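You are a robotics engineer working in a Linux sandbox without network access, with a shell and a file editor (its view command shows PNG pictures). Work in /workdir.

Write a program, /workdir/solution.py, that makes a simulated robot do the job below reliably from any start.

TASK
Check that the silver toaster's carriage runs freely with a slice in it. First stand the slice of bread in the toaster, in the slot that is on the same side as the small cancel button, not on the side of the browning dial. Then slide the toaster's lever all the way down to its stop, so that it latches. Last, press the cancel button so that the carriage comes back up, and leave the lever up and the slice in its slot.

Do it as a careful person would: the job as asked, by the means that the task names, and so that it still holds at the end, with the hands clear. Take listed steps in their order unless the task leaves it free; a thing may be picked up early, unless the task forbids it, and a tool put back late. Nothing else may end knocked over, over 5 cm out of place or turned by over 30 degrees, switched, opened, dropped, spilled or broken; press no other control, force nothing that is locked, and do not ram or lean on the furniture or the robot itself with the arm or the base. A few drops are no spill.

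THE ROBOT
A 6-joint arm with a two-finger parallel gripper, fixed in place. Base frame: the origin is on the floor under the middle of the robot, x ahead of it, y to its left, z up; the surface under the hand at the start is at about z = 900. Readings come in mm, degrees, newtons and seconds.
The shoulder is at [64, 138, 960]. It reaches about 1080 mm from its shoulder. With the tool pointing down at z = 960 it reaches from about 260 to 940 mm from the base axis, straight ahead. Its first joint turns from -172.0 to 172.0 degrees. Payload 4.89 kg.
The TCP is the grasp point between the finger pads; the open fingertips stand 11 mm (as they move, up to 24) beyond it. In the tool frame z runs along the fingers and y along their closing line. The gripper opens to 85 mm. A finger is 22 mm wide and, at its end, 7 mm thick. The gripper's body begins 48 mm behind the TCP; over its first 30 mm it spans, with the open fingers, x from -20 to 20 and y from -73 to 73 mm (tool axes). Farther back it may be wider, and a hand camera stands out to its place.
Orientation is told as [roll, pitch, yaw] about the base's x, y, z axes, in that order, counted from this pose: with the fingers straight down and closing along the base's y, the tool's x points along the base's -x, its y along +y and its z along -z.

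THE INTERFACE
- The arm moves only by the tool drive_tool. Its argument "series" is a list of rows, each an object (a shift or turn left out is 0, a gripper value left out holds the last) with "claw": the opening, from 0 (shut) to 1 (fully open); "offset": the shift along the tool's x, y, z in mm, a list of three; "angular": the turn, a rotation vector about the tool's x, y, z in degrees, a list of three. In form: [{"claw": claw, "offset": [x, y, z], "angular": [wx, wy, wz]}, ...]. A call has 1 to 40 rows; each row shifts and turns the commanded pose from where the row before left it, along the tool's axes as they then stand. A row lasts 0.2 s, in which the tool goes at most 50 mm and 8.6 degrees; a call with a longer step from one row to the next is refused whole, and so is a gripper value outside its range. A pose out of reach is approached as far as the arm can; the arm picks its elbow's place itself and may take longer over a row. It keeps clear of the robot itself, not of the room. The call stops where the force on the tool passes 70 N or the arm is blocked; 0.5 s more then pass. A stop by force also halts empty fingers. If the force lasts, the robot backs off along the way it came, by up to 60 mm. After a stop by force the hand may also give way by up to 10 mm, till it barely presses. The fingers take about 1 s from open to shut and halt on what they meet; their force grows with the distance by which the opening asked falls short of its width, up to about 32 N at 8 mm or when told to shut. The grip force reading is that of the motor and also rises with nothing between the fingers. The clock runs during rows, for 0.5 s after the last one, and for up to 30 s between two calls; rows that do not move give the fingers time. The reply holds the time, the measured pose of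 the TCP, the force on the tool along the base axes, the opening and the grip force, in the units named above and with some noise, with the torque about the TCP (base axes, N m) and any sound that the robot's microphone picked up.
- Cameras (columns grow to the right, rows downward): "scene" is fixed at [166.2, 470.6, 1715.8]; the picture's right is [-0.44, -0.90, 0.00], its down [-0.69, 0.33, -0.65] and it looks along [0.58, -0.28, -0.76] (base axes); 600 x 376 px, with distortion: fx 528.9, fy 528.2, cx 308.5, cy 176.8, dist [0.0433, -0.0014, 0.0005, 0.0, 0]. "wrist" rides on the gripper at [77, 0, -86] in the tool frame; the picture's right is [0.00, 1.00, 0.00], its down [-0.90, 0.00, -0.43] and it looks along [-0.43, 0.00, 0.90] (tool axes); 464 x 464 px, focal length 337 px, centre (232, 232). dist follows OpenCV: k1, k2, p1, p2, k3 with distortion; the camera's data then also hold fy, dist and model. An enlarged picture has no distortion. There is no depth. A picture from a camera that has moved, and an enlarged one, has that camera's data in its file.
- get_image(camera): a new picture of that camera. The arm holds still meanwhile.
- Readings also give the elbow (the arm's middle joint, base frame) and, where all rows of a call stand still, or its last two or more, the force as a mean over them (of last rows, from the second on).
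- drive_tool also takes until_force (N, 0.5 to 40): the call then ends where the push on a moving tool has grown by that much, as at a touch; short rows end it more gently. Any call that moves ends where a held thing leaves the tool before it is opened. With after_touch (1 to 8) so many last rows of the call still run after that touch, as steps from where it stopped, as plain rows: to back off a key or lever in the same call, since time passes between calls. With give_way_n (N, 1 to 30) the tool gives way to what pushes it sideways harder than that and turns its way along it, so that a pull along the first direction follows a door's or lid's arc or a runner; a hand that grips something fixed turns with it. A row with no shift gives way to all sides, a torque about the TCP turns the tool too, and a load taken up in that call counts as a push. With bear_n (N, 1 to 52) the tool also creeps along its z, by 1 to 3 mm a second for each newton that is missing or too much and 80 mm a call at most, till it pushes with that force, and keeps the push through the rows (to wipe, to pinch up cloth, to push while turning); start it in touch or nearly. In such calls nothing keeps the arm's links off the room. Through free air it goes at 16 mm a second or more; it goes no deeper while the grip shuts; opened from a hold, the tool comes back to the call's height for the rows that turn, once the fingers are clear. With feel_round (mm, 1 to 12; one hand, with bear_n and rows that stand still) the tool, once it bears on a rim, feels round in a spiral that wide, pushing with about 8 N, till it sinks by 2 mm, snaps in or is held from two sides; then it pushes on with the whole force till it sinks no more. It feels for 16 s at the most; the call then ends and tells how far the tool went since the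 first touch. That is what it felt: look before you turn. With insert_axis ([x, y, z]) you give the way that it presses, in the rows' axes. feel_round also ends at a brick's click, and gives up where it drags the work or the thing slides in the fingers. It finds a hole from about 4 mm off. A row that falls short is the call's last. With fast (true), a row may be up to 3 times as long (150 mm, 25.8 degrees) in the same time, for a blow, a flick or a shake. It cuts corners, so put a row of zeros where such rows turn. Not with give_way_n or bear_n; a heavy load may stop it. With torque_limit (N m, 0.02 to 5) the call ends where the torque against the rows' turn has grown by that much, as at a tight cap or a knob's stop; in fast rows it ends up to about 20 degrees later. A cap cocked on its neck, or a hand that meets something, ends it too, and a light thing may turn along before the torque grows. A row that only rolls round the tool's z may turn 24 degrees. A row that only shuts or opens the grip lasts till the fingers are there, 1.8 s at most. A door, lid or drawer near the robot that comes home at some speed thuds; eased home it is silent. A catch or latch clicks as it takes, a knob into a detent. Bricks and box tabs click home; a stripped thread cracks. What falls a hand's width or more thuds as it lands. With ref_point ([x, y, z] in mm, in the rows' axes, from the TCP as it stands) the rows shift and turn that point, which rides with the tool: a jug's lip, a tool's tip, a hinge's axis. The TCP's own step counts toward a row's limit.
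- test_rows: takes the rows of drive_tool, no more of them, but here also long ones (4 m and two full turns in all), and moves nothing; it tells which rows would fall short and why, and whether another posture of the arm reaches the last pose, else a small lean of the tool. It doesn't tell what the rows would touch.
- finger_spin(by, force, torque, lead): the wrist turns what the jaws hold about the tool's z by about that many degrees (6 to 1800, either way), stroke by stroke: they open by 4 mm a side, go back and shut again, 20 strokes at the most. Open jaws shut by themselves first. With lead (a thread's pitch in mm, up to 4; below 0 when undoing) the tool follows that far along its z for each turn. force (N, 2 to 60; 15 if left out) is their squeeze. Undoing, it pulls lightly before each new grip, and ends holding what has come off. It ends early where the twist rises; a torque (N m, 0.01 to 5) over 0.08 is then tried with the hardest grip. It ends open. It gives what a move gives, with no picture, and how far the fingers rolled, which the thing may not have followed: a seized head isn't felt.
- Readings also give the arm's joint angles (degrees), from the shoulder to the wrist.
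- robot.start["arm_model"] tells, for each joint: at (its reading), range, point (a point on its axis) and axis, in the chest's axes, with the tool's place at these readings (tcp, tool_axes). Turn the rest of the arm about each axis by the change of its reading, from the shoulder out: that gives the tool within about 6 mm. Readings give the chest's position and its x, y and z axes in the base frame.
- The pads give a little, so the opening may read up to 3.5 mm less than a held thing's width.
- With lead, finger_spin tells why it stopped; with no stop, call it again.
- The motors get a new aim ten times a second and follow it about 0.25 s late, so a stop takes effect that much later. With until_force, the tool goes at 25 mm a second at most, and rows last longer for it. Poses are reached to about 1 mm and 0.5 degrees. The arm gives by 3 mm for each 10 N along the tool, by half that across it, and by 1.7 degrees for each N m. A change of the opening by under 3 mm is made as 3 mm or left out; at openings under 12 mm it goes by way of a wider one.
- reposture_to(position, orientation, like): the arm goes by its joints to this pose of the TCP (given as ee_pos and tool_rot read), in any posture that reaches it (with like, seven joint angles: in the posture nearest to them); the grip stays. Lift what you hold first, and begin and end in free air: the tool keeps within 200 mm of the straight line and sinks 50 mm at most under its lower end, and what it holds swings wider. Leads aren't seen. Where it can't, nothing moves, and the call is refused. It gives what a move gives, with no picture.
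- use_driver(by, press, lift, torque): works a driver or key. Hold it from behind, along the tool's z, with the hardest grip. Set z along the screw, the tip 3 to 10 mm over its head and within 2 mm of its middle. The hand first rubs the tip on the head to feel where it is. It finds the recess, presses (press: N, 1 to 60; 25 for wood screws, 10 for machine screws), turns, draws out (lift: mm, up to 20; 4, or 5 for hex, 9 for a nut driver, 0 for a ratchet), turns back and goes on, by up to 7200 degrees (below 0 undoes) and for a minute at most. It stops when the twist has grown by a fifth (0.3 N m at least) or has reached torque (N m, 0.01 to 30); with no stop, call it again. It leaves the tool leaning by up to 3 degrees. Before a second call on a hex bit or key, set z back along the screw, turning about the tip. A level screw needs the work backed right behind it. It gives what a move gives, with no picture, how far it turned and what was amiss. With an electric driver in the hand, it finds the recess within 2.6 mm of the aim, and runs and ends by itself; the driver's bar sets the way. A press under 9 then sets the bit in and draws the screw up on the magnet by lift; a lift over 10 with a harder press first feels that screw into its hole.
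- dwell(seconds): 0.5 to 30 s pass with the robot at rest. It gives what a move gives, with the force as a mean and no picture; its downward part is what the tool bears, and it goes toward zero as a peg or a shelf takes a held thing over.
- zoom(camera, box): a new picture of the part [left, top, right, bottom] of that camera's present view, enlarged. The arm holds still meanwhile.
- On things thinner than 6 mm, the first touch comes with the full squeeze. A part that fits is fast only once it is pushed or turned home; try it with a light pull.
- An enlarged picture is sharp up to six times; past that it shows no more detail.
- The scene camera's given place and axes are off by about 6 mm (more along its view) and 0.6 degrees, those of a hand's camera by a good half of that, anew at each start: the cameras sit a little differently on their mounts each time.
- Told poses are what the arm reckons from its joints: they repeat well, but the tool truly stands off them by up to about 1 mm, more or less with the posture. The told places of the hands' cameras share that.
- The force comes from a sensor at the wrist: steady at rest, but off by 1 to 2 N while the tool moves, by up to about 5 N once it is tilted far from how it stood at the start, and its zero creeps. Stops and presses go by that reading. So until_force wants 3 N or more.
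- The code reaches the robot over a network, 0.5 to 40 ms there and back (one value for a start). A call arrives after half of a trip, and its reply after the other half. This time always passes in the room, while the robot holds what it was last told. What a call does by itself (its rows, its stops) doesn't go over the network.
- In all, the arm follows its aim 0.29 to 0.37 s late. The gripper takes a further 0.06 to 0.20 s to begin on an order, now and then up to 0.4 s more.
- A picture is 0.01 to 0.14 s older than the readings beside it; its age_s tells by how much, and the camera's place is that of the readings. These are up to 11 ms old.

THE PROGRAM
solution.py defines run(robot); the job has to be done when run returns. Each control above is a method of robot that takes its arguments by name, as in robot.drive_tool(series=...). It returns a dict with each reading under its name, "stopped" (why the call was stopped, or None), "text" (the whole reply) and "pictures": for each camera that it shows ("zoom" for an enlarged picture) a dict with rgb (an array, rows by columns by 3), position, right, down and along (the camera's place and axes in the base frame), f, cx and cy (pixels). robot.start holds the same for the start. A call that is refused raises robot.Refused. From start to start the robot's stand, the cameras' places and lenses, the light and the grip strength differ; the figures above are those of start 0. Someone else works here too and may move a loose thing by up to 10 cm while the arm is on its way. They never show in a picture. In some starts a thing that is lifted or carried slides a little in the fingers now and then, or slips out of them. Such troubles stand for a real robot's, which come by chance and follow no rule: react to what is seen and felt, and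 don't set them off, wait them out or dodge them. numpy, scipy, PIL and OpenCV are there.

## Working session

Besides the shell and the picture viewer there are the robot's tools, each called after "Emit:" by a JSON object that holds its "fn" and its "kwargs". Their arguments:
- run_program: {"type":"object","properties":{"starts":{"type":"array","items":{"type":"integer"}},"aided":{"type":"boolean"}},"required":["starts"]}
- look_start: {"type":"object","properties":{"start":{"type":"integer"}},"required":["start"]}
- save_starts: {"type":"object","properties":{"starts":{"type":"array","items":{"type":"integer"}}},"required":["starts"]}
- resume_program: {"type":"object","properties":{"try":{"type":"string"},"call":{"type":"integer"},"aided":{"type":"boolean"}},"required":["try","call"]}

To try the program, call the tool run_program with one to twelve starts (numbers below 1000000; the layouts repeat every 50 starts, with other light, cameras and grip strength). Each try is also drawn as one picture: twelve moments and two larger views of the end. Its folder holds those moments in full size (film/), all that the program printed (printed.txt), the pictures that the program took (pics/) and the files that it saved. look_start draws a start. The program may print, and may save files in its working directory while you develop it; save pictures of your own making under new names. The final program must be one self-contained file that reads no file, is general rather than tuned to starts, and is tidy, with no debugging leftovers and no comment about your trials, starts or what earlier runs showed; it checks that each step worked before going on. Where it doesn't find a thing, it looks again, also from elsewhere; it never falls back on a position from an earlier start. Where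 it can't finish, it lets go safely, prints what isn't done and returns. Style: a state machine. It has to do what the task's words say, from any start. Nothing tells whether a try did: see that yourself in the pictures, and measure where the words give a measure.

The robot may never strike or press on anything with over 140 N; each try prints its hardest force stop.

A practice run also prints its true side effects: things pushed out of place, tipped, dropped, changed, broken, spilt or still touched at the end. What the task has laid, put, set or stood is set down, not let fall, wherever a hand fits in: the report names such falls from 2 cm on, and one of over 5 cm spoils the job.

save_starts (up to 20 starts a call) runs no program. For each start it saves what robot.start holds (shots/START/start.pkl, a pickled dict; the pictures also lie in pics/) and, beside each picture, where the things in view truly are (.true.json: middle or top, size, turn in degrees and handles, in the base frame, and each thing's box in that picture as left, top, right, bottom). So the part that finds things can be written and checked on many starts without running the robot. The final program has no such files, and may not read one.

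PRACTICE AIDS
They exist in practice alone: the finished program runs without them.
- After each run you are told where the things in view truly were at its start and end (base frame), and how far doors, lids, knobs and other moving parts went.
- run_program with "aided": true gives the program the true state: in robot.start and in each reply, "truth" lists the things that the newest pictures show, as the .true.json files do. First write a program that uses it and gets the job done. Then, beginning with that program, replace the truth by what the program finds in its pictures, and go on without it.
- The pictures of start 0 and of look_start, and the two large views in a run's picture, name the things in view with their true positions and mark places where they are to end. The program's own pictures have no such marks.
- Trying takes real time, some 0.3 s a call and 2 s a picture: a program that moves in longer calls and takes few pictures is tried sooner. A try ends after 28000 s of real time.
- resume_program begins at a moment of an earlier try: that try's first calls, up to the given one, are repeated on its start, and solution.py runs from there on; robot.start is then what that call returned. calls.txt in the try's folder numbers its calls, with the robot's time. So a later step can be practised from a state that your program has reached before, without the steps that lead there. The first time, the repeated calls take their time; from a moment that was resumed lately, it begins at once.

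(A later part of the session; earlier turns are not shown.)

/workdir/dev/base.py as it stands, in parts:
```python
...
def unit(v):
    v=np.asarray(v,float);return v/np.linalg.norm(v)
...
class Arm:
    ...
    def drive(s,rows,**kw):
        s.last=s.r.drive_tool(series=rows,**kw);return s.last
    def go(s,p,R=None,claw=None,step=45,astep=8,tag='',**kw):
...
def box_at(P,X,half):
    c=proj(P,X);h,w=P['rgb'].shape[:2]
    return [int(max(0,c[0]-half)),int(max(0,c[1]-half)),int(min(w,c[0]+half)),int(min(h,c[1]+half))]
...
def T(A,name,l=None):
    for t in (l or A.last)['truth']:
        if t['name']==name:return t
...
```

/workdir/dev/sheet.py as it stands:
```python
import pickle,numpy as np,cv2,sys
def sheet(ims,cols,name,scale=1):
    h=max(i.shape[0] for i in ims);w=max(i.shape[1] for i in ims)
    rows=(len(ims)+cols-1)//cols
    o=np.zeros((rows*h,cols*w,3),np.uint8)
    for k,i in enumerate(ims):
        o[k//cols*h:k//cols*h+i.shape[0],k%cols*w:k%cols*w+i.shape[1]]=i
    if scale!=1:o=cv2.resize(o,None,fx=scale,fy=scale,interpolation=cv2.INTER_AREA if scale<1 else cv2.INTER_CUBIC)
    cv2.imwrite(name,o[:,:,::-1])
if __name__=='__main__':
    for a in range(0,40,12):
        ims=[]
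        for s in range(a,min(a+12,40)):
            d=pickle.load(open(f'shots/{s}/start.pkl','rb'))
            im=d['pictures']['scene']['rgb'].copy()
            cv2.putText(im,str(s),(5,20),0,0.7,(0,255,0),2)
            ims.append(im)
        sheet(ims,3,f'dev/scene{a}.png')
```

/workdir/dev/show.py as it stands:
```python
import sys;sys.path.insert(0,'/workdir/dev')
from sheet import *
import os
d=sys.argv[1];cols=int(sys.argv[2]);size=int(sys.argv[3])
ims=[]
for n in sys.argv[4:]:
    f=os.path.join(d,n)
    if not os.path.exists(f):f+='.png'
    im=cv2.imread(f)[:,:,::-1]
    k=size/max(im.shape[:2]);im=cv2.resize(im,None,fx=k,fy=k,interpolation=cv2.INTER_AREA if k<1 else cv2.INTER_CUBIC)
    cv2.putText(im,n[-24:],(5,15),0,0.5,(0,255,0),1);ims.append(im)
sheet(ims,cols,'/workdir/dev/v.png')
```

Emit:
{"fn": "run_program", "kwargs": {"starts": [202,203,204,205,206,207,208,209,210,211]}}

```text
start 202: the program ran to its end; ended at 84 s after 55 calls; force stops 0; side effects: none; picture: runs/014_start202/film.png
truly, at the start (base frame, mm): slice of bread middle [820.0, 112.0, 913.0]; toaster lever middle [708.0, 369.0, 1026.0], slid to -0.0 (shut 0.0, open 76.0); toaster cancel button middle [612.0, 315.0, 938.0], slid to -0.0 (shut 0.0, open 2.0); kitchen scale tare button middle [434.0, 385.0, 919.0], slid to -0.0 (shut 0.0, open 2.0); kitchen scale middle [456.0, 484.0, 909.0], turned -45.0 degrees; toaster browning dial middle [652.0, 270.0, 938.0], turned to 100.0 degrees (shut 0.0, open 250.0); toaster middle [730.0, 390.0, 995.0], turned -45.0 degrees
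truly, at the end (base frame, mm): slice of bread middle [694.0, 403.0, 1074.0]; toaster lever middle [708.0, 369.0, 1026.0], slid to -0.0 (shut 0.0, open 76.0); toaster cancel button middle [612.0, 315.0, 938.0], slid to -0.0 (shut 0.0, open 2.0); toaster browning dial middle [652.0, 270.0, 938.0], turned to 100.0 degrees (shut 0.0, open 250.0); toaster middle [730.0, 390.0, 995.0], turned -45.0 degrees; kitchen scale tare button middle [434.0, 385.0, 919.0], slid to -0.0 (shut 0.0, open 2.0); side plate middle [820.0, 113.0, 910.0], turned -45.0 degrees; kitchen scale middle [456.0, 484.0, 909.0], turned -45.0 degrees
truly, parts that move: toaster lever slides from 0 (shut) to 76 (open) mm: -0 at the start, -0 to 75.8 on the way, -0 at the end; toaster cancel button slides from 0 (shut) to 2 (open) mm: -0 at the start, -0 to 1.7 on the way, -0 at the end; kitchen scale tare button slides from 0 (shut) to 2 (open) mm: -0 at the start, -0 to -0 on the way, -0 at the end; toaster browning dial turns from 0 (shut) to 250 (open) degrees: 100 at the start, 100 to 100 on the way, 100 at the end; kettle lid turns from 0 (shut) to 82 (open) degrees: -0 at the start, -0 to -0 on the way, -0 at the end; kettle switch turns from 0 (shut) to 14 (open) degrees: 0 at the start, 0 to 0 on the way, 0 at the end
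Done: the slice stands in the cancel-side slot; the lever latched and came back up on cancel.
finT cheT finP insS sliS insS pinS lifS insS cheT latL cheT preC cheT

start 203: the program ran to its end; ended at 74 s after 50 calls; force stops 0; side effects: bread was dropped, not set down; toaster lever was not taken as far as it goes; picture: runs/014_start203/film.png
truly, at the start (base frame, mm): slice of bread middle [890.0, 183.0, 913.0]; toaster lever middle [778.0, 439.0, 1026.0], slid to -0.0 (shut 0.0, open 76.0); toaster cancel button middle [682.0, 386.0, 938.0], slid to -0.0 (shut 0.0, open 2.0)
truly, at the end (base frame, mm): slice of bread middle [598.0, 324.0, 907.0]; side plate middle [891.0, 184.0, 910.0], turned -45.0 degrees; kettle lid middle [1157.0, 188.0, 1115.0], turned to -0.0 degrees (shut 0.0, open 82.0); yellow mug middle [1001.0, 8.0, 948.0], turned 155.0 degrees; toaster browning dial middle [722.0, 341.0, 938.0], turned to 100.0 degrees (shut 0.0, open 250.0); lid middle [1039.0, 389.0, 999.0], turned -45.0 degrees; kettle switch middle [1125.0, 82.0, 938.0], turned to 0.0 degrees (shut 0.0, open 14.0); toaster middle [800.0, 461.0, 995.0], turned -45.0 degrees; kettle middle [1176.0, 167.0, 1014.0], turned -45.0 degrees; orange marmalade jar middle [1039.0, 389.0, 951.0], turned -45.0 degrees
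truly, parts that move: toaster lever slides from 0 (shut) to 76 (open) mm: -0 at the start, -0 to -0 on the way, -0 at the end; toaster cancel button slides from 0 (shut) to 2 (open) mm: -0 at the start, -0 to -0 on the way, -0 at the end; toaster browning dial turns from 0 (shut) to 250 (open) degrees: 100 at the start, 100 to 100 on the way, 100 at the end; kitchen scale tare button slides from 0 (shut) to 2 (open) mm: -0 at the start, -0 to -0 on the way, -0 at the end; kettle lid turns from 0 (shut) to 82 (open) degrees: -0 at the start, -0 to -0 on the way, -0 at the end; kettle switch turns from 0 (shut) to 14 (open) degrees: 0 at the start, 0 to 0 on the way, 0 at the end; top wide drawer slides from 0 (shut) to 360 (open) mm: 0 at the start, 0 to 0 on the way, 0 at the end
Stopped: the slice was not found. Not done: standing the slice in its slot; latching the lever; releasing the lever with the cancel button.
finT cheT finP insS sliS insS pinS lifS insS cheT finP insS

start 204: the program ran to its end; ended at 85 s after 55 calls; force stops 0; side effects: none; picture: runs/014_start204/film.png
truly, at the start (base frame, mm): slice of bread middle [855.0, 148.0, 913.0]; toaster lever middle [743.0, 404.0, 1026.0], slid to -0.0 (shut 0.0, open 76.0); toaster cancel button middle [647.0, 350.0, 938.0], slid to -0.0 (shut 0.0, open 2.0)
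truly, at the end (base frame, mm): slice of bread middle [729.0, 439.0, 1075.0]; toaster lever middle [743.0, 404.0, 1026.0], slid to -0.0 (shut 0.0, open 76.0); toaster cancel button middle [647.0, 350.0, 938.0], slid to -0.0 (shut 0.0, open 2.0); toaster browning dial middle [687.0, 305.0, 938.0], turned to 100.0 degrees (shut 0.0, open 250.0); toaster middle [765.0, 426.0, 995.0], turned -45.0 degrees; kitchen scale tare button middle [469.0, 420.0, 919.0], slid to -0.0 (shut 0.0, open 2.0); kitchen scale middle [491.0, 520.0, 909.0], turned -45.0 degrees; side plate middle [856.0, 149.0, 910.0], turned -45.0 degrees
truly, parts that move: toaster lever slides from 0 (shut) to 76 (open) mm: -0 at the start, -0 to 75.8 on the way, -0 at the end; toaster cancel button slides from 0 (shut) to 2 (open) mm: -0 at the start, -0 to 1.8 on the way, -0 at the end; toaster browning dial turns from 0 (shut) to 250 (open) degrees: 100 at the start, 100 to 100 on the way, 100 at the end; kitchen scale tare button slides from 0 (shut) to 2 (open) mm: -0 at the start, -0 to -0 on the way, -0 at the end; kettle lid turns from 0 (shut) to 82 (open) degrees: -0 at the start, -0 to -0 on the way, -0 at the end; kettle switch turns from 0 (shut) to 14 (open) degrees: 0 at the start, 0 to 0 on the way, 0 at the end
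Done: the slice stands in the cancel-side slot; the lever latched and came back up on cancel.
finT cheT finP insS sliS insS pinS lifS insS cheT latL cheT preC cheT

start 205: the program ran to its end; ended at 84 s after 55 calls; force stops 0; side effects: none; picture: runs/014_start205/film.png
truly, at the start (base frame, mm): slice of bread middle [820.0, 183.0, 913.0]; toaster lever middle [708.0, 439.0, 1026.0], slid to -0.0 (shut 0.0, open 76.0); toaster cancel button middle [612.0, 386.0, 938.0], slid to -0.0 (shut 0.0, open 2.0)
truly, at the end (base frame, mm): slice of bread middle [698.0, 477.0, 1074.0]; toaster lever middle [708.0, 439.0, 1026.0], slid to -0.0 (shut 0.0, open 76.0); toaster cancel button middle [612.0, 386.0, 938.0], slid to -0.0 (shut 0.0, open 2.0); toaster browning dial middle [652.0, 341.0, 938.0], turned to 100.0 degrees (shut 0.0, open 250.0); toaster middle [730.0, 461.0, 995.0], turned -45.0 degrees; kitchen scale tare button middle [434.0, 455.0, 919.0], slid to -0.0 (shut 0.0, open 2.0); kitchen scale middle [456.0, 555.0, 909.0], turned -45.0 degrees; side plate middle [820.0, 184.0, 910.0], turned -45.0 degrees
truly, parts that move: toaster lever slides from 0 (shut) to 76 (open) mm: -0 at the start, -0 to 75.7 on the way, -0 at the end; toaster cancel button slides from 0 (shut) to 2 (open) mm: -0 at the start, -0 to 1.6 on the way, -0 at the end; toaster browning dial turns from 0 (shut) to 250 (open) degrees: 100 at the start, 100 to 100 on the way, 100 at the end; kitchen scale tare button slides from 0 (shut) to 2 (open) mm: -0 at the start, -0 to -0 on the way, -0 at the end; kettle lid turns from 0 (shut) to 82 (open) degrees: -0 at the start, -0 to -0 on the way, -0 at the end; kettle switch turns from 0 (shut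) to 14 (open) degrees: 0 at the start, 0 to 0 on the way, 0 at the end
Done: the slice stands in the cancel-side slot; the lever latched and came back up on cancel.
finT cheT finP insS sliS insS pinS lifS insS cheT latL cheT preC cheT

start 206: the program ran to its end; ended at 81 s after 55 calls; force stops 0; side effects: none; picture: runs/014_start206/film.png
truly, at the start (base frame, mm): slice of bread middle [890.0, 112.0, 913.0]; toaster lever middle [778.0, 369.0, 1026.0], slid to -0.0 (shut 0.0, open 76.0); toaster browning dial middle [722.0, 270.0, 938.0], turned to 100.0 degrees (shut 0.0, open 250.0); kitchen scale tare button middle [505.0, 385.0, 919.0], slid to -0.0 (shut 0.0, open 2.0)
truly, at the end (base frame, mm): slice of bread middle [774.0, 397.0, 1074.0]; toaster lever middle [778.0, 369.0, 1026.0], slid to -0.0 (shut 0.0, open 76.0); toaster cancel button middle [682.0, 315.0, 938.0], slid to -0.0 (shut 0.0, open 2.0); toaster browning dial middle [722.0, 270.0, 938.0], turned to 100.0 degrees (shut 0.0, open 250.0); toaster middle [800.0, 390.0, 995.0], turned -45.0 degrees; kitchen scale tare button middle [505.0, 385.0, 919.0], slid to -0.0 (shut 0.0, open 2.0); side plate middle [891.0, 113.0, 910.0], turned -45.0 degrees; kitchen scale middle [527.0, 484.0, 909.0], turned -45.0 degrees
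truly, parts that move: toaster lever slides from 0 (shut) to 76 (open) mm: -0 at the start, -0 to 75.6 on the way, -0 at the end; toaster browning dial turns from 0 (shut) to 250 (open) degrees: 100 at the start, 100 to 100 on the way, 100 at the end; kitchen scale tare button slides from 0 (shut) to 2 (open) mm: -0 at the start, -0 to -0 on the way, -0 at the end; toaster cancel button slides from 0 (shut) to 2 (open) mm: -0 at the start, -0 to 1.7 on the way, -0 at the end; kettle lid turns from 0 (shut) to 82 (open) degrees: -0 at the start, -0 to -0 on the way, -0 at the end; kettle switch turns from 0 (shut) to 14 (open) degrees: 0 at the start, 0 to 0 on the way, 0 at the end
Done: the slice stands in the cancel-side slot; the lever latched and came back up on cancel.
finT cheT finP insS sliS insS pinS lifS insS cheT latL cheT preC cheT

start 207: the program ran to its end; ended at 72 s after 50 calls; force stops 0; side effects: bread was dropped, not set down; toaster lever was not taken as far as it goes; picture: runs/014_start207/film.png
truly, at the start (base frame, mm): slice of bread middle [820.0, 112.0, 913.0]; toaster lever middle [708.0, 368.0, 1026.0], slid to -0.0 (shut 0.0, open 76.0); toaster cancel button middle [612.0, 315.0, 938.0], slid to -0.0 (shut 0.0, open 2.0)
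truly, at the end (base frame, mm): slice of bread middle [527.0, 278.0, 907.0]; side plate middle [820.0, 113.0, 910.0], turned -45.0 degrees; kettle lid middle [1086.0, 117.0, 1115.0], turned to -0.0 degrees (shut 0.0, open 82.0); yellow mug middle [931.0, -63.0, 948.0], turned 155.0 degrees; toaster browning dial middle [652.0, 270.0, 938.0], turned to 100.0 degrees (shut 0.0, open 250.0); lid middle [969.0, 318.0, 999.0], turned -45.0 degrees; toaster middle [730.0, 390.0, 995.0], turned -45.0 degrees; kettle switch middle [1054.0, 11.0, 938.0], turned to 0.0 degrees (shut 0.0, open 14.0); kettle middle [1106.0, 97.0, 1014.0], turned -45.0 degrees; orange marmalade jar middle [969.0, 318.0, 951.0], turned -45.0 degrees
truly, parts that move: toaster lever slides from 0 (shut) to 76 (open) mm: -0 at the start, -0 to -0 on the way, -0 at the end; toaster cancel button slides from 0 (shut) to 2 (open) mm: -0 at the start, -0 to -0 on the way, -0 at the end; toaster browning dial turns from 0 (shut) to 250 (open) degrees: 100 at the start, 100 to 100 on the way, 100 at the end; kitchen scale tare button slides from 0 (shut) to 2 (open) mm: -0 at the start, -0 to -0 on the way, -0 at the end; kettle lid turns from 0 (shut) to 82 (open) degrees: -0 at the start, -0 to -0 on the way, -0 at the end; kettle switch turns from 0 (shut) to 14 (open) degrees: 0 at the start, 0 to 0 on the way, 0 at the end; top wide drawer slides from 0 (shut) to 360 (open) mm: 0 at the start, 0 to 0 on the way, 0 at the end
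Stopped: the slice was not found. Not done: standing the slice in its slot; latching the lever; releasing the lever with the cancel button.
finT cheT finP insS sliS insS pinS lifS insS cheT finP insS

start 208: the program ran to its end; ended at 84 s after 55 calls; force stops 0; side effects: none; picture: runs/014_start208/film.png
truly, at the start (base frame, mm): slice of bread middle [890.0, 183.0, 913.0]; toaster lever middle [778.0, 439.0, 1026.0], slid to -0.0 (shut 0.0, open 76.0); toaster cancel button middle [682.0, 386.0, 938.0], slid to -0.0 (shut 0.0, open 2.0)
truly, at the end (base frame, mm): slice of bread middle [772.0, 465.0, 1074.0]; toaster lever middle [778.0, 439.0, 1026.0], slid to -0.0 (shut 0.0, open 76.0); toaster cancel button middle [682.0, 386.0, 938.0], slid to -0.0 (shut 0.0, open 2.0); toaster browning dial middle [722.0, 341.0, 938.0], turned to 100.0 degrees (shut 0.0, open 250.0); toaster middle [800.0, 461.0, 995.0], turned -45.0 degrees; kitchen scale tare button middle [505.0, 455.0, 919.0], slid to -0.0 (shut 0.0, open 2.0); side plate middle [891.0, 184.0, 910.0], turned -45.0 degrees; kitchen scale middle [527.0, 555.0, 909.0], turned -45.0 degrees
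truly, parts that move: toaster lever slides from 0 (shut) to 76 (open) mm: -0 at the start, -0 to 75.7 on the way, -0 at the end; toaster cancel button slides from 0 (shut) to 2 (open) mm: -0 at the start, -0 to 1.6 on the way, -0 at the end; toaster browning dial turns from 0 (shut) to 250 (open) degrees: 100 at the start, 100 to 100 on the way, 100 at the end; kitchen scale tare button slides from 0 (shut) to 2 (open) mm: -0 at the start, -0 to -0 on the way, -0 at the end; kettle lid turns from 0 (shut) to 82 (open) degrees: -0 at the start, -0 to -0 on the way, -0 at the end; kettle switch turns from 0 (shut) to 14 (open) degrees: 0 at the start, 0 to 0 on the way, 0 at the end
Done: the slice stands in the cancel-side slot; the lever latched and came back up on cancel.
finT cheT finP insS sliS insS pinS lifS insS cheT latL cheT preC cheT

start 209: the program ran to its end; ended at 82 s after 55 calls; force stops 0; side effects: none; picture: runs/014_start209/film.png
truly, at the start (base frame, mm): slice of bread middle [855.0, 148.0, 913.0]; toaster lever middle [743.0, 404.0, 1026.0], slid to -0.0 (shut 0.0, open 76.0); toaster cancel button middle [647.0, 350.0, 938.0], slid to -0.0 (shut 0.0, open 2.0)
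truly, at the end (base frame, mm): slice of bread middle [729.0, 437.0, 1074.0]; toaster lever middle [743.0, 404.0, 1026.0], slid to -0.0 (shut 0.0, open 76.0); toaster cancel button middle [647.0, 350.0, 938.0], slid to -0.0 (shut 0.0, open 2.0); toaster browning dial middle [687.0, 305.0, 938.0], turned to 100.0 degrees (shut 0.0, open 250.0); toaster middle [765.0, 426.0, 995.0], turned -45.0 degrees; kitchen scale tare button middle [469.0, 420.0, 919.0], slid to -0.0 (shut 0.0, open 2.0); side plate middle [856.0, 149.0, 910.0], turned -45.0 degrees; kitchen scale middle [491.0, 520.0, 909.0], turned -45.0 degrees
truly, parts that move: toaster lever slides from 0 (shut) to 76 (open) mm: -0 at the start, -0 to 75.7 on the way, -0 at the end; toaster cancel button slides from 0 (shut) to 2 (open) mm: -0 at the start, -0 to 1.7 on the way, -0 at the end; toaster browning dial turns from 0 (shut) to 250 (open) degrees: 100 at the start, 100 to 100 on the way, 100 at the end; kitchen scale tare button slides from 0 (shut) to 2 (open) mm: -0 at the start, -0 to -0 on the way, -0 at the end; kettle lid turns from 0 (shut) to 82 (open) degrees: -0 at the start, -0 to -0 on the way, -0 at the end; kettle switch turns from 0 (shut) to 14 (open) degrees: 0 at the start, 0 to 0 on the way, 0 at the end
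Done: the slice stands in the cancel-side slot; the lever latched and came back up on cancel.
finT cheT finP insS sliS insS pinS lifS insS cheT latL cheT preC cheT

start 210: the program ran to its end; ended at 86 s after 55 calls; force stops 0; side effects: none; picture: runs/014_start210/film.png
truly, at the start (base frame, mm): slice of bread middle [820.0, 183.0, 913.0]; toaster lever middle [708.0, 439.0, 1026.0], slid to -0.0 (shut 0.0, open 76.0); toaster cancel button middle [612.0, 386.0, 938.0], slid to -0.0 (shut 0.0, open 2.0)
truly, at the end (base frame, mm): slice of bread middle [691.0, 472.0, 1074.0]; toaster lever middle [708.0, 439.0, 1026.0], slid to -0.0 (shut 0.0, open 76.0); toaster cancel button middle [612.0, 386.0, 938.0], slid to -0.0 (shut 0.0, open 2.0); toaster browning dial middle [652.0, 341.0, 938.0], turned to 100.0 degrees (shut 0.0, open 250.0); toaster middle [730.0, 461.0, 995.0], turned -45.0 degrees; kitchen scale tare button middle [434.0, 455.0, 919.0], slid to -0.0 (shut 0.0, open 2.0); side plate middle [820.0, 184.0, 910.0], turned -45.0 degrees; kitchen scale middle [456.0, 555.0, 909.0], turned -45.0 degrees
truly, parts that move: toaster lever slides from 0 (shut) to 76 (open) mm: -0 at the start, -0 to 75.7 on the way, -0 at the end; toaster cancel button slides from 0 (shut) to 2 (open) mm: -0 at the start, -0 to 1.6 on the way, -0 at the end; toaster browning dial turns from 0 (shut) to 250 (open) degrees: 100 at the start, 100 to 100 on the way, 100 at the end; kitchen scale tare button slides from 0 (shut) to 2 (open) mm: -0 at the start, -0 to -0 on the way, -0 at the end; kettle lid turns from 0 (shut) to 82 (open) degrees: -0 at the start, -0 to -0 on the way, -0 at the end; kettle switch turns from 0 (shut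) to 14 (open) degrees: 0 at the start, 0 to 0 on the way, 0 at the end
Done: the slice stands in the cancel-side slot; the lever latched and came back up on cancel.
finT cheT finP insS sliS insS pinS lifS insS cheT latL cheT preC cheT

start 211: the program ran to its end; ended at 81 s after 55 calls; force stops 0; side effects: none; picture: runs/014_start211/film.png
truly, at the start (base frame, mm): slice of bread middle [891.0, 112.0, 913.0]; toaster lever middle [778.0, 368.0, 1026.0], slid to -0.0 (shut 0.0, open 76.0); toaster cancel button middle [683.0, 315.0, 938.0], slid to -0.0 (shut 0.0, open 2.0)
truly, at the end (base frame, mm): slice of bread middle [773.0, 394.0, 1074.0]; toaster lever middle [779.0, 368.0, 1026.0], slid to -0.0 (shut 0.0, open 76.0); toaster cancel button middle [683.0, 315.0, 938.0], slid to -0.0 (shut 0.0, open 2.0); toaster browning dial middle [722.0, 270.0, 938.0], turned to 100.0 degrees (shut 0.0, open 250.0); toaster middle [800.0, 390.0, 995.0], turned -45.0 degrees; kitchen scale tare button middle [505.0, 385.0, 919.0], slid to -0.0 (shut 0.0, open 2.0); kitchen scale middle [527.0, 484.0, 909.0], turned -45.0 degrees; side plate middle [891.0, 113.0, 910.0], turned -45.0 degrees
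truly, parts that move: toaster lever slides from 0 (shut) to 76 (open) mm: -0 at the start, -0 to 75.7 on the way, -0 at the end; toaster cancel button slides from 0 (shut) to 2 (open) mm: -0 at the start, -0 to 1.7 on the way, -0 at the end; toaster browning dial turns from 0 (shut) to 250 (open) degrees: 100 at the start, 100 to 100 on the way, 100 at the end; kitchen scale tare button slides from 0 (shut) to 2 (open) mm: -0 at the start, -0 to -0 on the way, -0 at the end; kettle lid turns from 0 (shut) to 82 (open) degrees: -0 at the start, -0 to -0 on the way, -0 at the end; kettle switch turns from 0 (shut) to 14 (open) degrees: 0 at the start, 0 to 0 on the way, 0 at the end
Done: the slice stands in the cancel-side slot; the lever latched and came back up on cancel.
finT cheT finP insS sliS insS pinS lifS insS cheT latL cheT preC cheT
```

```bash
cd /workdir; for s in 203 207; do sed -n '/^PINCH/,/^CHECK/p' runs/014_start$s/log.txt | cut -c1-190; done; python3 dev/show.py runs 4 450 014_start203/p{09,10,11,12} 014_start207/p{09,10,11,12}; cat runs/014_start203/printed.txt; tail -22 runs/014_start203/calls.txt | cut -c1-200 | head -12
```

```text
PINCH_SLICE
    lane ([820.2 112.2 225. ], -91.50, 23.00)
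  #23 t 29.6 [ 752.   102.8 1031.5] F [-1.1 -0.1 -2.5] w 38.4 0.2 [-12, 21, 0, 116, 192, 63, 72]  
  #24 p09 wrist
    fit_slice ([844.5 135.  227.5  -6.   21. ], 0.46)
  #25 t 33.9 [753.  103.  940.9] F [-0.7 -0.2 -2.7] w 38.4 0.1 [-12, 32, 0, 118, 206, 63, 73]  
  #26 t 37.0 [794.7 118.  953. ] F [-1.   0.1 -3.2] w 38.4 0.0 [-9, 34, 0, 110, 201, 65, 74]  
  #27 t 38.4 [788.3 115.9 943.3] F [-0.8 -0.3 -2.5] w 14.4 0.0 [-10, 35, 0, 111, 203, 64, 74]  
  #28 t 39.6 [788.3 115.9 943.3] F [-0.6 -0.2 -2.5] w 9.6 1.7 [-10, 35, 0, 111, 203, 64, 74]  
  #29 t 40.7 [788.3 115.9 943.3] F [-0.8 -0.1 -2.5] w 9.3 1.3 [-10, 35, 0, 111, 203, 64, 74]  
LIFT_SLICE
    lane ([820.2 112.2 225. ], -91.50, 23.00)
  #30 t 43.7 [ 861.   189.3 1059.9] F [-0.7  1.9 -2.1] w 9.3 1.5 [10, 40, 0, 54, 110, 110, 52]  
  #31 t 46.6 [ 847.9  174.  1214.1] F [ 0.  -0.2 -1.5] w 9.3 1.0 [-2, 32, 0, 46, 97, 73, -39]  
  #32 p10 wrist
    hanging_corner (99.00, 4.33)
INSERT_SLICE
  #33 t 49.3 [ 756.4  458.2 1214.9] F [ 0.4 -0.9 -1.4] w 9.3 1.6 [22, 36, 0, 42, 101, 82, -16]  
  #34 p11 wrist
    hanging_corner (102.00, 5.24)
    fit_shape steel ([798.9 458.4 225. ], 0.71)
  #35 t 53.4 [ 756.9  456.6 1138.3] F [-0.1 -0.8 -0.6] w 9.3 1.4 [22, 34, 0, 56, 113, 82, -17]  
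  #36 t 54.6 [ 756.9  456.7 1138.3] F [-0.1 -0.6 -0.6] w 34.6 0.0 [22, 34, 0, 56, 113, 82, -17]  
  #37 t 55.7 [ 756.9  456.7 1138.3] F [ 0.  -0.4 -0.4] w 34.6 0.0 [22, 34, 0, 56, 113, 82, -17]  
  #38 t 56.9 [ 735.2  435.9 1197.9] F [ 0.2 -0.8 -1.4] w 34.6 0.1 [21, 29, 0, 54, 107, 82, -18]  
CHECK_TOASTER
PINCH_SLICE
    lane ([747.1  44.  223.8], -95.70, 18.80)
  #23 t 29.2 [ 679.1   35.6 1031.5] F [-0.6  0.7  0.7] w 37.6 0.1 [-23, 12, 0, 128, 193, 55, 66]  
  #24 p09 wrist
    fit_slice ([775.5  68.2 224.8  -8.   19.7], 0.48)
  #25 t 33.6 [679.9  35.7 940.2] F [0.1 1.2 1.1] w 37.6 0.1 [-23, 26, 0, 131, 210, 55, 66]  
  #26 t 36.6 [722.4  50.8 952.4] F [-0.8  0.5 -0.4] w 37.6 0.1 [-19, 28, 0, 124, 205, 58, 69]  
  #27 t 38.1 [714.8  48.4 943.8] F [-1.   1.1  0.2] w 13.7 0.1 [-20, 28, 0, 125, 207, 57, 68]  
  #28 t 39.2 [714.8  48.4 943.8] F [-1.1  1.4  0.4] w 10.3 1.3 [-20, 28, 0, 125, 207, 57, 68]  
  #29 t 40.2 [714.8  48.4 943.7] F [-1.   1.2  0.2] w 9.9 0.9 [-20, 28, 0, 125, 207, 57, 68]  
LIFT_SLICE
    lane ([747.1  44.  223.8], -95.70, 18.80)
  #30 t 43.3 [ 792.4  123.4 1059.1] F [-0.5  0.3 -1.7] w 9.9 1.6 [6, 28, 0, 75, 119, 110, 49]  
  #31 t 46.1 [ 779.9  108.7 1215.6] F [-0.5 -0.2  0.2] w 9.9 1.0 [-8, 20, 0, 64, 101, 72, -45]  
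  #32 p10 wrist
    hanging_corner (103.00, 3.97)
INSERT_SLICE
  #33 t 48.9 [ 688.4  389.5 1214. ] F [0.2 1.6 0.2] w 9.9 1.1 [19, 20, 0, 66, 109, 82, -19]  
  #34 p11 wrist
    hanging_corner (104.00, -2.83)
    fit_shape steel ([727.7 390.1 225.1], 0.72)
  #35 t 53.0 [ 688.2  387.1 1139.2] F [0.  0.4 1.6] w 9.9 1.0 [18, 19, 0, 77, 120, 81, -20]  
  #36 t 54.3 [ 688.2  387.1 1139.2] F [0.  0.6 1.7] w 33.8 0.2 [18, 19, 0, 77, 120, 81, -20]  
  #37 t 55.3 [ 688.2  387.1 1139.2] F [0.2 0.6 1.5] w 33.8 0.2 [18, 19, 0, 77, 120, 81, -20]  
  #38 t 56.6 [ 666.7  366.1 1199. ] F [-0.5  0.   0.4] w 33.8 0.0 [17, 15, 0, 74, 112, 80, -21]  
CHECK_TOASTER
Stopped: the slice was not found. Not done: standing the slice in its slot; latching the lever; releasing the lever with the cancel button.
finT cheT finP insS sliS insS pinS lifS insS cheT finP insS
29 40.7 s drive_tool
30 43.7 s drive_tool
31 46.6 s drive_tool
32 46.6 s get_image
33 49.3 s drive_tool
34 49.3 s get_image
35 53.4 s drive_tool
36 54.6 s drive_tool
37 55.7 s drive_tool
38 56.9 s drive_tool
39 56.9 s test_rows
40 58.6 s drive_tool
```

View /workdir/dev/v.png

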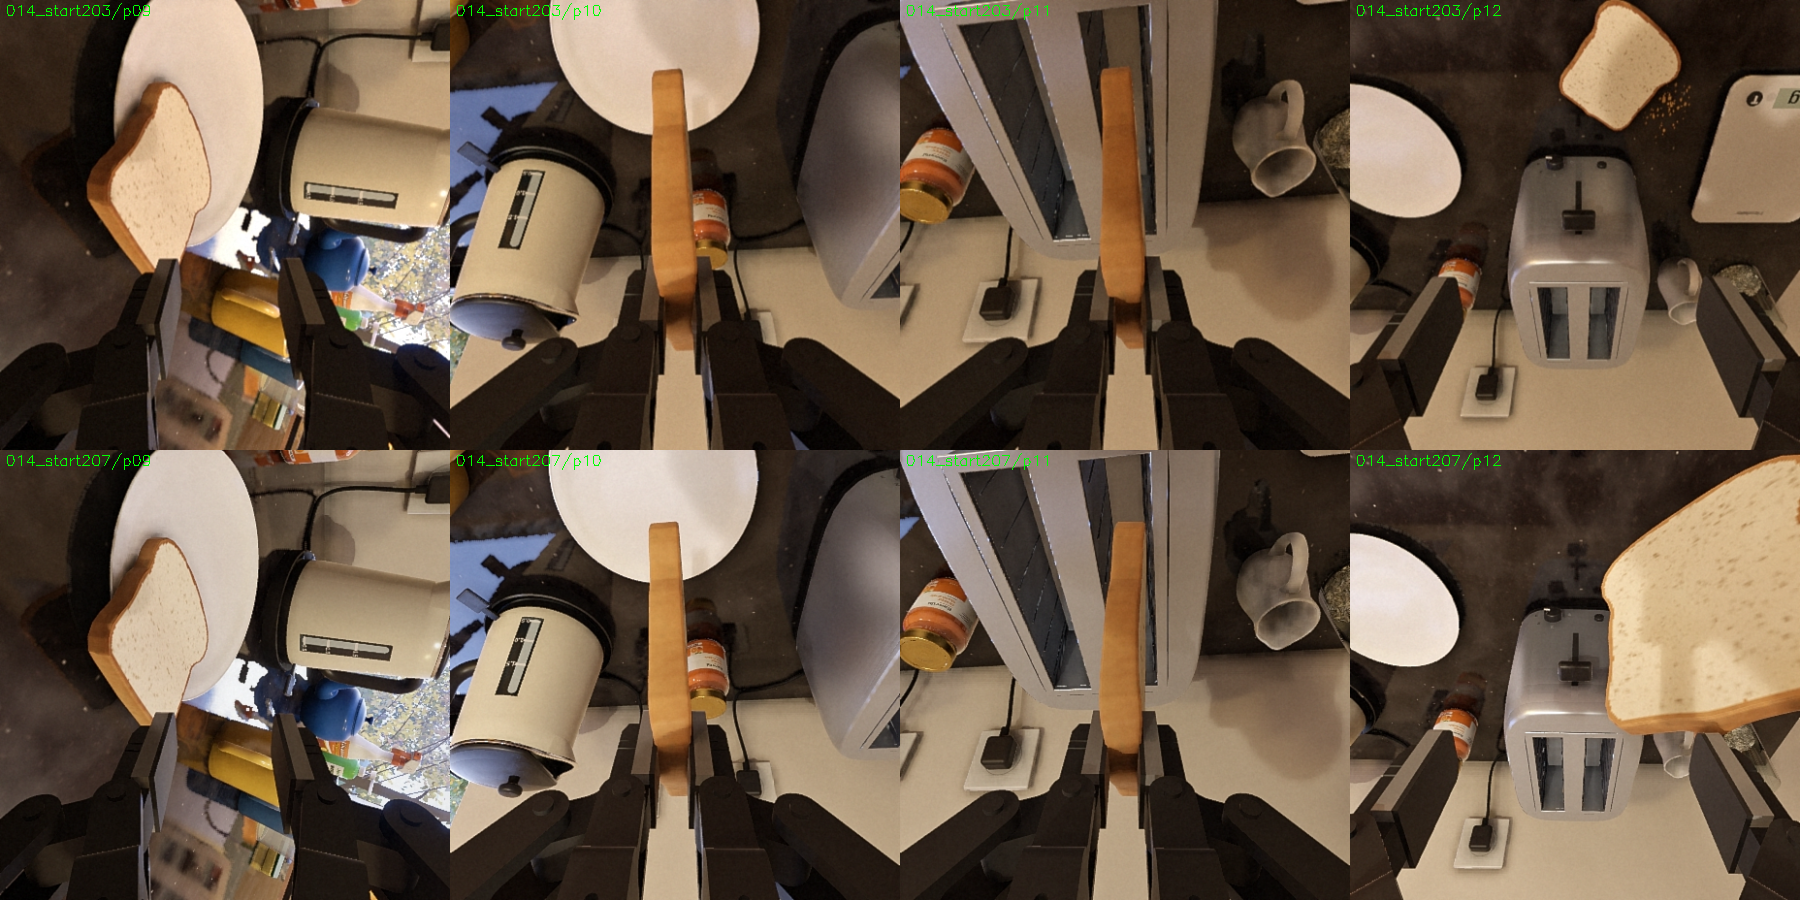

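```bash
cd /workdir; cat > dev/e8.py <<'E'
def run(robot):
    A=Arm(robot);u=unit([-1,-1,0]);v=unit([1,-1,0])
    def pic(n):
        P=A.pic(n);t=T(A,'slice of bread',P['state'])
        if t: 
            C=(np.array(t['corners'])-A.p);print(n,A.last['grip_width'],A.last['grasp_force'],A.F,np.c_[C@u,C@v,C[:,2]].round().astype(int).tolist())
    pic('a0')
    A.drive([{'claw':.2}]);pic('a1')
    A.drive([{'claw':.4}]);pic('a2')
    A.drive([{'claw':.7}]);pic('a3')
    A.drive([{'claw':1}]);pic('a4')
    A.drive([{'claw':.4}]);pic('a5')
    A.go(A.p+20*Z+10*u);pic('a6')
    A.go(A.p+40*Z+20*u);pic('a7')
E
cat dev/base.py dev/e8.py > solution.py
```

```text
(no output)
```

Emit:
{"fn": "resume_program", "kwargs": {"try": "runs/014_start207", "call": 35, "aided": true}}

```text
start 207: the program ran to its end; ended at 61 s after 15 calls; force stops 0; side effects: toaster lever was not taken as far as it goes; picture: runs/015_start207/film.png
truly, at the start (base frame, mm): slice of bread middle [820.0, 112.0, 913.0]; toaster lever middle [708.0, 368.0, 1026.0], slid to -0.0 (shut 0.0, open 76.0); toaster cancel button middle [612.0, 315.0, 938.0], slid to -0.0 (shut 0.0, open 2.0)
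truly, at the end (base frame, mm): slice of bread middle [694.0, 404.0, 1074.0]; toaster lever middle [708.0, 368.0, 1026.0], slid to -0.0 (shut 0.0, open 76.0); toaster middle [730.0, 390.0, 995.0], turned -45.0 degrees; toaster browning dial middle [652.0, 270.0, 938.0], turned to 100.0 degrees (shut 0.0, open 250.0); milk jug middle [665.0, 580.0, 950.0], turned -135.0 degrees; lid middle [969.0, 318.0, 999.0], turned -45.0 degrees; kitchen scale tare button middle [434.0, 385.0, 919.0], slid to -0.0 (shut 0.0, open 2.0); kitchen scale middle [456.0, 484.0, 909.0], turned -45.0 degrees; toaster plug middle [1016.0, 450.0, 1070.0], turned -45.0 degrees; orange marmalade jar middle [969.0, 318.0, 951.0], turned -45.0 degrees; toaster cord middle [951.0, 457.0, 934.0]; side plate middle [820.0, 113.0, 910.0], turned -45.0 degrees; rice jar middle [615.0, 700.0, 960.0], turned -135.0 degrees
truly, parts that move: toaster lever slides from 0 (shut) to 76 (open) mm: -0 at the start, -0 to -0 on the way, -0 at the end; toaster cancel button slides from 0 (shut) to 2 (open) mm: -0 at the start, -0 to -0 on the way, -0 at the end; toaster browning dial turns from 0 (shut) to 250 (open) degrees: 100 at the start, 100 to 100 on the way, 100 at the end; kitchen scale tare button slides from 0 (shut) to 2 (open) mm: -0 at the start, -0 to -0 on the way, -0 at the end; kettle lid turns from 0 (shut) to 82 (open) degrees: -0 at the start, -0 to -0 on the way, -0 at the end; kettle switch turns from 0 (shut) to 14 (open) degrees: 0 at the start, 0 to 0 on the way, 0 at the end; top wide drawer slides from 0 (shut) to 360 (open) mm: 0 at the start, 0 to 0 on the way, 0 at the end
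a0 9.9 0.7 [0.  0.4 1.6] [[35, 7, -94], [-76, 7, -23], [-76, -5, -23], [35, -4, -94]]
a1 17.1 0.2 [0.1 0.5 1.8] [[38, 6, -101], [-71, 7, -95], [-71, -4, -95], [38, -5, -93]]
a2 33.8 0.0 [0.  0.6 1.4] [[38, 6, -101], [-71, 6, -95], [-71, -5, -95], [38, -5, -94]]
a3 60.0 0.0 [-0.1  0.6  1.5] [[39, 5, -101], [-71, 6, -102], [-63, -24, -22], [29, -24, -21]]
a4 85.1 0.1 [0.3 0.5 1.6] [[39, 5, -101], [-71, 6, -102], [-62, -24, -22], [30, -24, -21]]
a5 34.6 0.2 [0.4 0.7 1.4] [[39, 5, -102], [-71, 6, -102], [-62, -15, -19], [30, -18, -19]]
 err [ 0.7 -0.5 -0.2] 0.0 | t 60.5 p [ 681.5  379.7 1159. ] F [-0.6  0.8  1.1] w 34.6 0.0 q [18, 18, 0, 76, 117, 81, -20]  
a6 34.6 0.0 [-0.6  0.8  1.1] [[29, 4, -122], [-80, 5, -122], [-71, -25, -42], [21, -25, -42]]
 err [-0.9  0.3  0.1] 0.0 | t 61.4 p [ 666.5  365.9 1199.1] F [-0.5  0.7  0.5] w 34.6 0.2 q [17, 15, 0, 74, 112, 80, -21]  
a7 34.6 0.2 [-0.5  0.7  0.5] [[9, 5, -162], [-101, 6, -162], [-92, -24, -82], [0, -24, -82]]
```

```bash
cd /workdir; cat > dev/e8.py <<'E'
def run(robot):
    A=Arm(robot);u=unit([-1,-1,0]);v=unit([1,-1,0])
    def pic(n):
        P=A.pic(n);t=T(A,'slice of bread',P['state'])
        if t: 
            C=(np.array(t['corners'])-A.p);print(n,A.last['grip_width'],A.last['grasp_force'],A.F,np.c_[C@u,C@v,C[:,2]].round().astype(int).tolist())
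    pic('a0');pic2=A.pic('s0','scene');A.pic('s0','scene',box_at(pic2,A.p,60))
    A.go(A.p+20*Z+10*u);pic('a1')
    A.go(A.p+40*Z+20*u);pic('a2');A.pic('s1','scene',box_at(pic2,A.p,60))
    A.drive([{'claw':1}]);pic('a3');A.pic('s2','scene',box_at(pic2,A.p,60))
E
cat dev/base.py dev/e8.py > solution.py
```

```text
(no output)
```

Emit:
{"fn": "resume_program", "kwargs": {"try": "runs/014_start207", "call": 37, "aided": true}}

```text
start 207: the program ran to its end; ended at 59 s after 11 calls; force stops 0; side effects: toaster lever was not taken as far as it goes; picture: runs/016_start207/film.png
truly, at the start (base frame, mm): slice of bread middle [820.0, 112.0, 913.0]; toaster lever middle [708.0, 368.0, 1026.0], slid to -0.0 (shut 0.0, open 76.0); toaster cancel button middle [612.0, 315.0, 938.0], slid to -0.0 (shut 0.0, open 2.0)
truly, at the end (base frame, mm): slice of bread middle [690.0, 398.0, 1074.0]; toaster lever middle [708.0, 368.0, 1026.0], slid to -0.0 (shut 0.0, open 76.0); toaster middle [730.0, 390.0, 995.0], turned -45.0 degrees; toaster browning dial middle [652.0, 270.0, 938.0], turned to 100.0 degrees (shut 0.0, open 250.0); milk jug middle [665.0, 580.0, 950.0], turned -135.0 degrees; lid middle [969.0, 318.0, 999.0], turned -45.0 degrees; kitchen scale tare button middle [434.0, 385.0, 919.0], slid to -0.0 (shut 0.0, open 2.0); kitchen scale middle [456.0, 484.0, 909.0], turned -45.0 degrees; toaster plug middle [1016.0, 450.0, 1070.0], turned -45.0 degrees; orange marmalade jar middle [969.0, 318.0, 951.0], turned -45.0 degrees; toaster cord middle [951.0, 457.0, 934.0]; side plate middle [820.0, 113.0, 910.0], turned -45.0 degrees; rice jar middle [615.0, 700.0, 960.0], turned -135.0 degrees
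truly, parts that move: toaster lever slides from 0 (shut) to 76 (open) mm: -0 at the start, -0 to -0 on the way, -0 at the end; toaster cancel button slides from 0 (shut) to 2 (open) mm: -0 at the start, -0 to -0 on the way, -0 at the end; toaster browning dial turns from 0 (shut) to 250 (open) degrees: 100 at the start, 100 to 100 on the way, 100 at the end; kitchen scale tare button slides from 0 (shut) to 2 (open) mm: -0 at the start, -0 to -0 on the way, -0 at the end
a0 33.8 0.1 [0.2 0.6 1.5] [[-71, 6, -103], [-66, -15, -20], [38, -9, -94], [38, 3, -100]]
 err [-0.1 -0.2 -0.1] 0.0 | t 56.3 p [ 680.7  380.  1159.2] F [0.1 0.6 0.3] w 33.8 0.1 q [18, 18, 0, 76, 117, 81, -20]  
a1 33.8 0.1 [0.1 0.6 0.3] [[35, -3, -111], [-73, -3, -113], [-73, -15, -106], [35, -14, -104]]
 err [ 0.3 -0.1 -0.3] 0.0 | t 57.1 p [ 666.9  365.8 1198.9] F [-0.1  0.9  0.1] w 33.8 0.1 q [17, 15, 0, 74, 112, 80, -21]  
a2 33.8 0.1 [-0.1  0.9  0.1] [[21, -4, -115], [-86, -4, -111], [-86, -16, -112], [22, -18, -37]]
a3 85.1 0.0 [0.2 1.1 0.6] [[-92, 11, -161], [-86, -26, -84], [6, -26, -81], [17, 6, -160]]
```

```bash
cd /workdir; python3 dev/show.py runs/016_start207 4 464 a0 a1 a2 a3 s0 s1 s2 ../015_start207/a0
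```

```text
(no output)
```

View /workdir/dev/v.png

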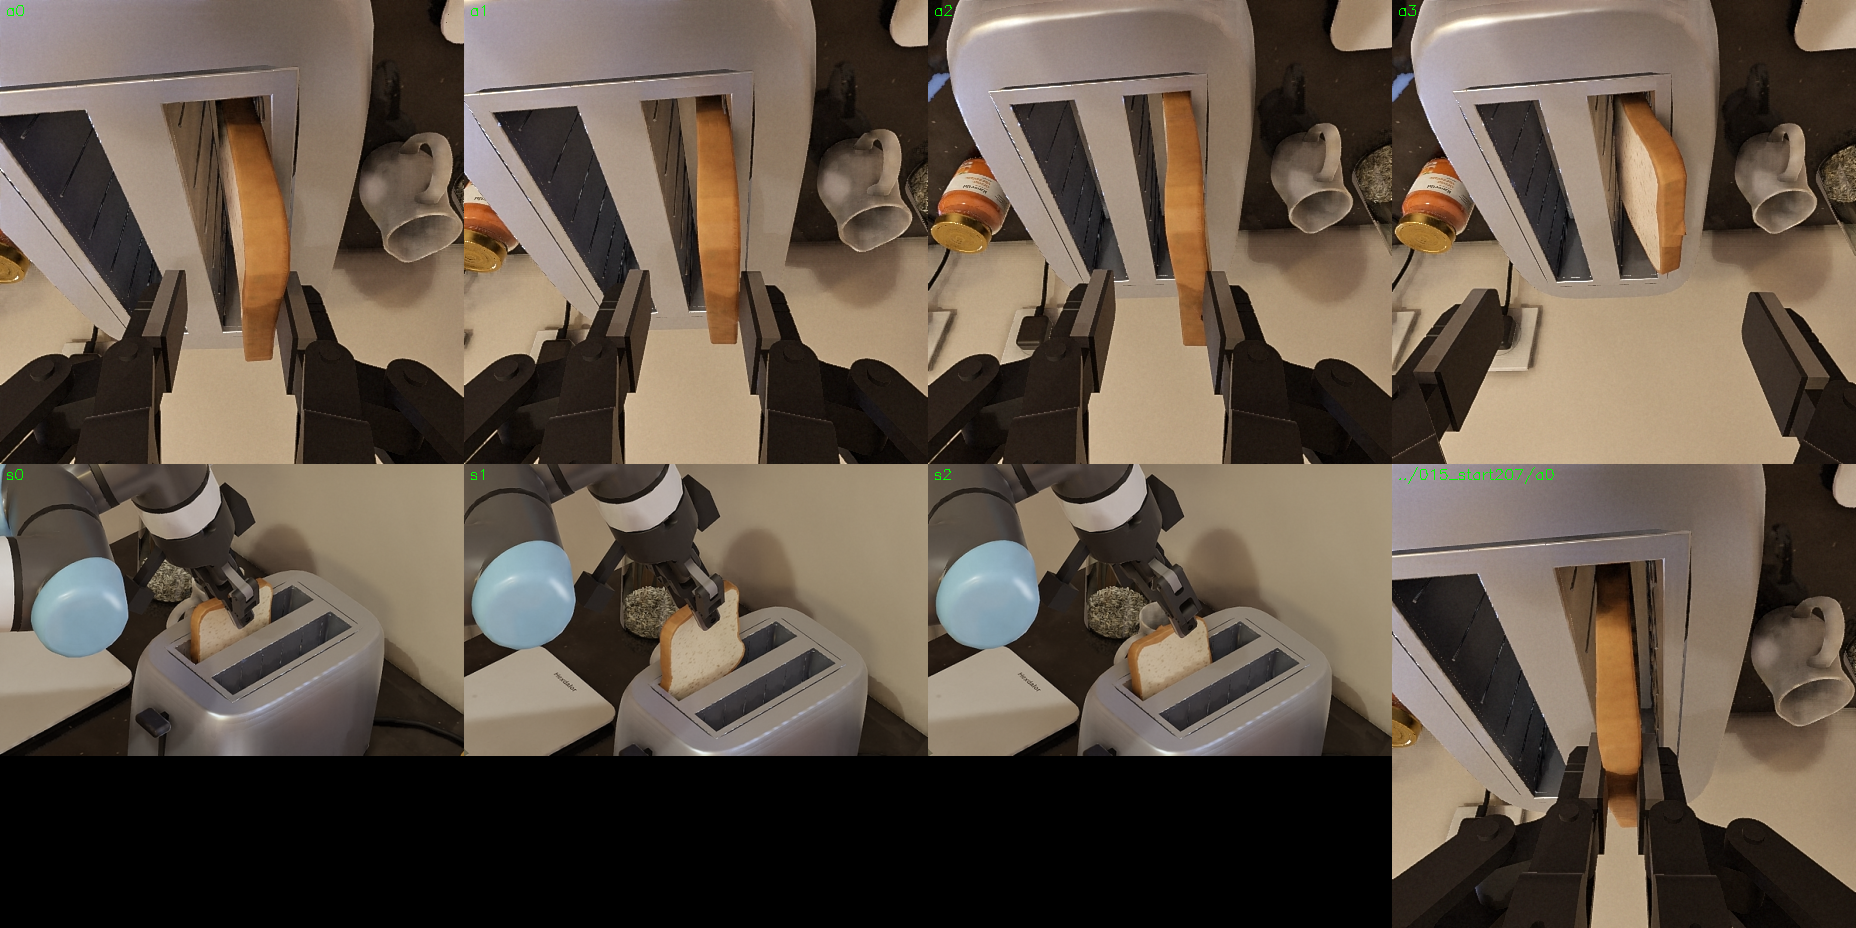

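```bash
cd /workdir; cat > dev/e8.py <<'E'
def run(robot):
    A=Arm(robot);u=unit([-1,-1,0]);v=unit([1,-1,0])
    def pic(n):
        P=A.pic(n);t=T(A,'slice of bread',P['state'])
        if t: 
            C=(np.array(t['corners'])-A.p);print(n,A.last['grip_width'],t['top_z'],np.c_[C@u,C@v,C[:,2]].round().astype(int).tolist())
    A.say=lambda *a:0
    pic('a0')
    A.drive([{'claw':1}]);pic('a1')
    A.go(A.p+35*Z);pic('a2')
    A.go(A.p+25*Z+30*u);pic('a3')
E
cat dev/base.py dev/e8.py > solution.py
```

```text
(no output)
```

Emit:
{"fn": "resume_program", "kwargs": {"try": "runs/014_start207", "call": 37, "aided": true}}

```text
start 207: the program ran to its end; ended at 59 s after 7 calls; force stops 0; side effects: toaster lever was not taken as far as it goes; picture: runs/017_start207/film.png
truly, at the start (base frame, mm): slice of bread middle [820.0, 112.0, 913.0]; toaster lever middle [708.0, 368.0, 1026.0], slid to -0.0 (shut 0.0, open 76.0); toaster cancel button middle [612.0, 315.0, 938.0], slid to -0.0 (shut 0.0, open 2.0)
truly, at the end (base frame, mm): slice of bread middle [695.0, 404.0, 1074.0]; toaster lever middle [708.0, 368.0, 1026.0], slid to -0.0 (shut 0.0, open 76.0); toaster middle [730.0, 390.0, 995.0], turned -45.0 degrees; toaster browning dial middle [652.0, 270.0, 938.0], turned to 100.0 degrees (shut 0.0, open 250.0); milk jug middle [665.0, 580.0, 950.0], turned -135.0 degrees; lid middle [969.0, 318.0, 999.0], turned -45.0 degrees; kitchen scale tare button middle [434.0, 385.0, 919.0], slid to -0.0 (shut 0.0, open 2.0); kitchen scale middle [456.0, 484.0, 909.0], turned -45.0 degrees; toaster plug middle [1016.0, 450.0, 1070.0], turned -45.0 degrees; orange marmalade jar middle [969.0, 318.0, 951.0], turned -45.0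 degrees; toaster cord middle [951.0, 457.0, 934.0]; side plate middle [820.0, 113.0, 910.0], turned -45.0 degrees; rice jar middle [615.0, 700.0, 960.0], turned -135.0 degrees
truly, parts that move: toaster lever slides from 0 (shut) to 76 (open) mm: -0 at the start, -0 to -0 on the way, -0 at the end; toaster cancel button slides from 0 (shut) to 2 (open) mm: -0 at the start, -0 to -0 on the way, -0 at the end; toaster browning dial turns from 0 (shut) to 250 (open) degrees: 100 at the start, 100 to 100 on the way, 100 at the end; kitchen scale tare button slides from 0 (shut) to 2 (open) mm: -0 at the start, -0 to -0 on the way, -0 at the end
a0 33.8 1131.0 [[-71, 6, -103], [-66, -15, -20], [38, -9, -94], [38, 3, -100]]
a1 85.1 1130.0 [[38, 5, -101], [-71, 5, -102], [-63, -24, -22], [28, -24, -20]]
a2 85.1 1130.0 [[38, 5, -136], [-71, 6, -137], [-63, -24, -57], [28, -24, -56]]
a3 85.1 1130.0 [[9, 5, -161], [-101, 6, -162], [-94, -24, -82], [-1, -24, -81]]
```

Emit:
{"fn": "resume_program", "kwargs": {"try": "runs/014_start203", "call": 37, "aided": true}}

```text
start 203: the program ran to its end; ended at 59 s after 7 calls; force stops 0; side effects: toaster lever was not taken as far as it goes; picture: runs/018_start203/film.png
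truly, at the start (base frame, mm): slice of bread middle [890.0, 183.0, 913.0]; toaster lever middle [778.0, 439.0, 1026.0], slid to -0.0 (shut 0.0, open 76.0); toaster cancel button middle [682.0, 386.0, 938.0], slid to -0.0 (shut 0.0, open 2.0)
truly, at the end (base frame, mm): slice of bread middle [764.0, 474.0, 1075.0]; toaster lever middle [778.0, 439.0, 1026.0], slid to -0.0 (shut 0.0, open 76.0); toaster middle [800.0, 461.0, 995.0], turned -45.0 degrees; toaster browning dial middle [722.0, 341.0, 938.0], turned to 100.0 degrees (shut 0.0, open 250.0); milk jug middle [735.0, 651.0, 950.0], turned -135.0 degrees; kitchen scale tare button middle [505.0, 455.0, 919.0], slid to -0.0 (shut 0.0, open 2.0); lid middle [1039.0, 389.0, 999.0], turned -45.0 degrees; kitchen scale middle [527.0, 555.0, 909.0], turned -45.0 degrees; toaster plug middle [1087.0, 521.0, 1070.0], turned -45.0 degrees; orange marmalade jar middle [1039.0, 389.0, 951.0], turned -45.0 degrees; toaster cord middle [1022.0, 528.0, 934.0]; side plate middle [891.0, 184.0, 910.0], turned -45.0 degrees; rice jar middle [686.0, 771.0, 960.0], turned -135.0 degrees
truly, parts that move: toaster lever slides from 0 (shut) to 76 (open) mm: -0 at the start, -0 to -0 on the way, -0 at the end; toaster cancel button slides from 0 (shut) to 2 (open) mm: -0 at the start, -0 to -0 on the way, -0 at the end; toaster browning dial turns from 0 (shut) to 250 (open) degrees: 100 at the start, 100 to 100 on the way, 100 at the end; kitchen scale tare button slides from 0 (shut) to 2 (open) mm: -0 at the start, -0 to -0 on the way, -0 at the end; kettle lid turns from 0 (shut) to 82 (open) degrees: -0 at the start, -0 to -0 on the way, -0 at the end; kettle switch turns from 0 (shut) to 14 (open) degrees: 0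 at the start, 0 to 0 on the way, 0 at the end; top wide drawer slides from 0 (shut) to 360 (open) mm: 0 at the start, 0 to 0 on the way, 0 at the end
a0 34.6 1131.0 [[38, 4, -100], [-72, 3, -101], [-64, -17, -18], [28, -19, -17]]
a1 85.1 1130.0 [[37, 5, -100], [-72, 3, -101], [-64, -23, -20], [29, -24, -20]]
a2 85.1 1130.0 [[37, 6, -134], [-72, 4, -135], [-64, -23, -54], [28, -23, -54]]
a3 85.1 1130.0 [[7, 5, -160], [-102, 4, -161], [-93, -23, -80], [-1, -23, -80]]
```

```bash
cd /workdir; python3 dev/show.py runs 4 464 017_start207/a{0,1,2,3} 018_start203/a{0,1,2,3}
```

```text
(no output)
```

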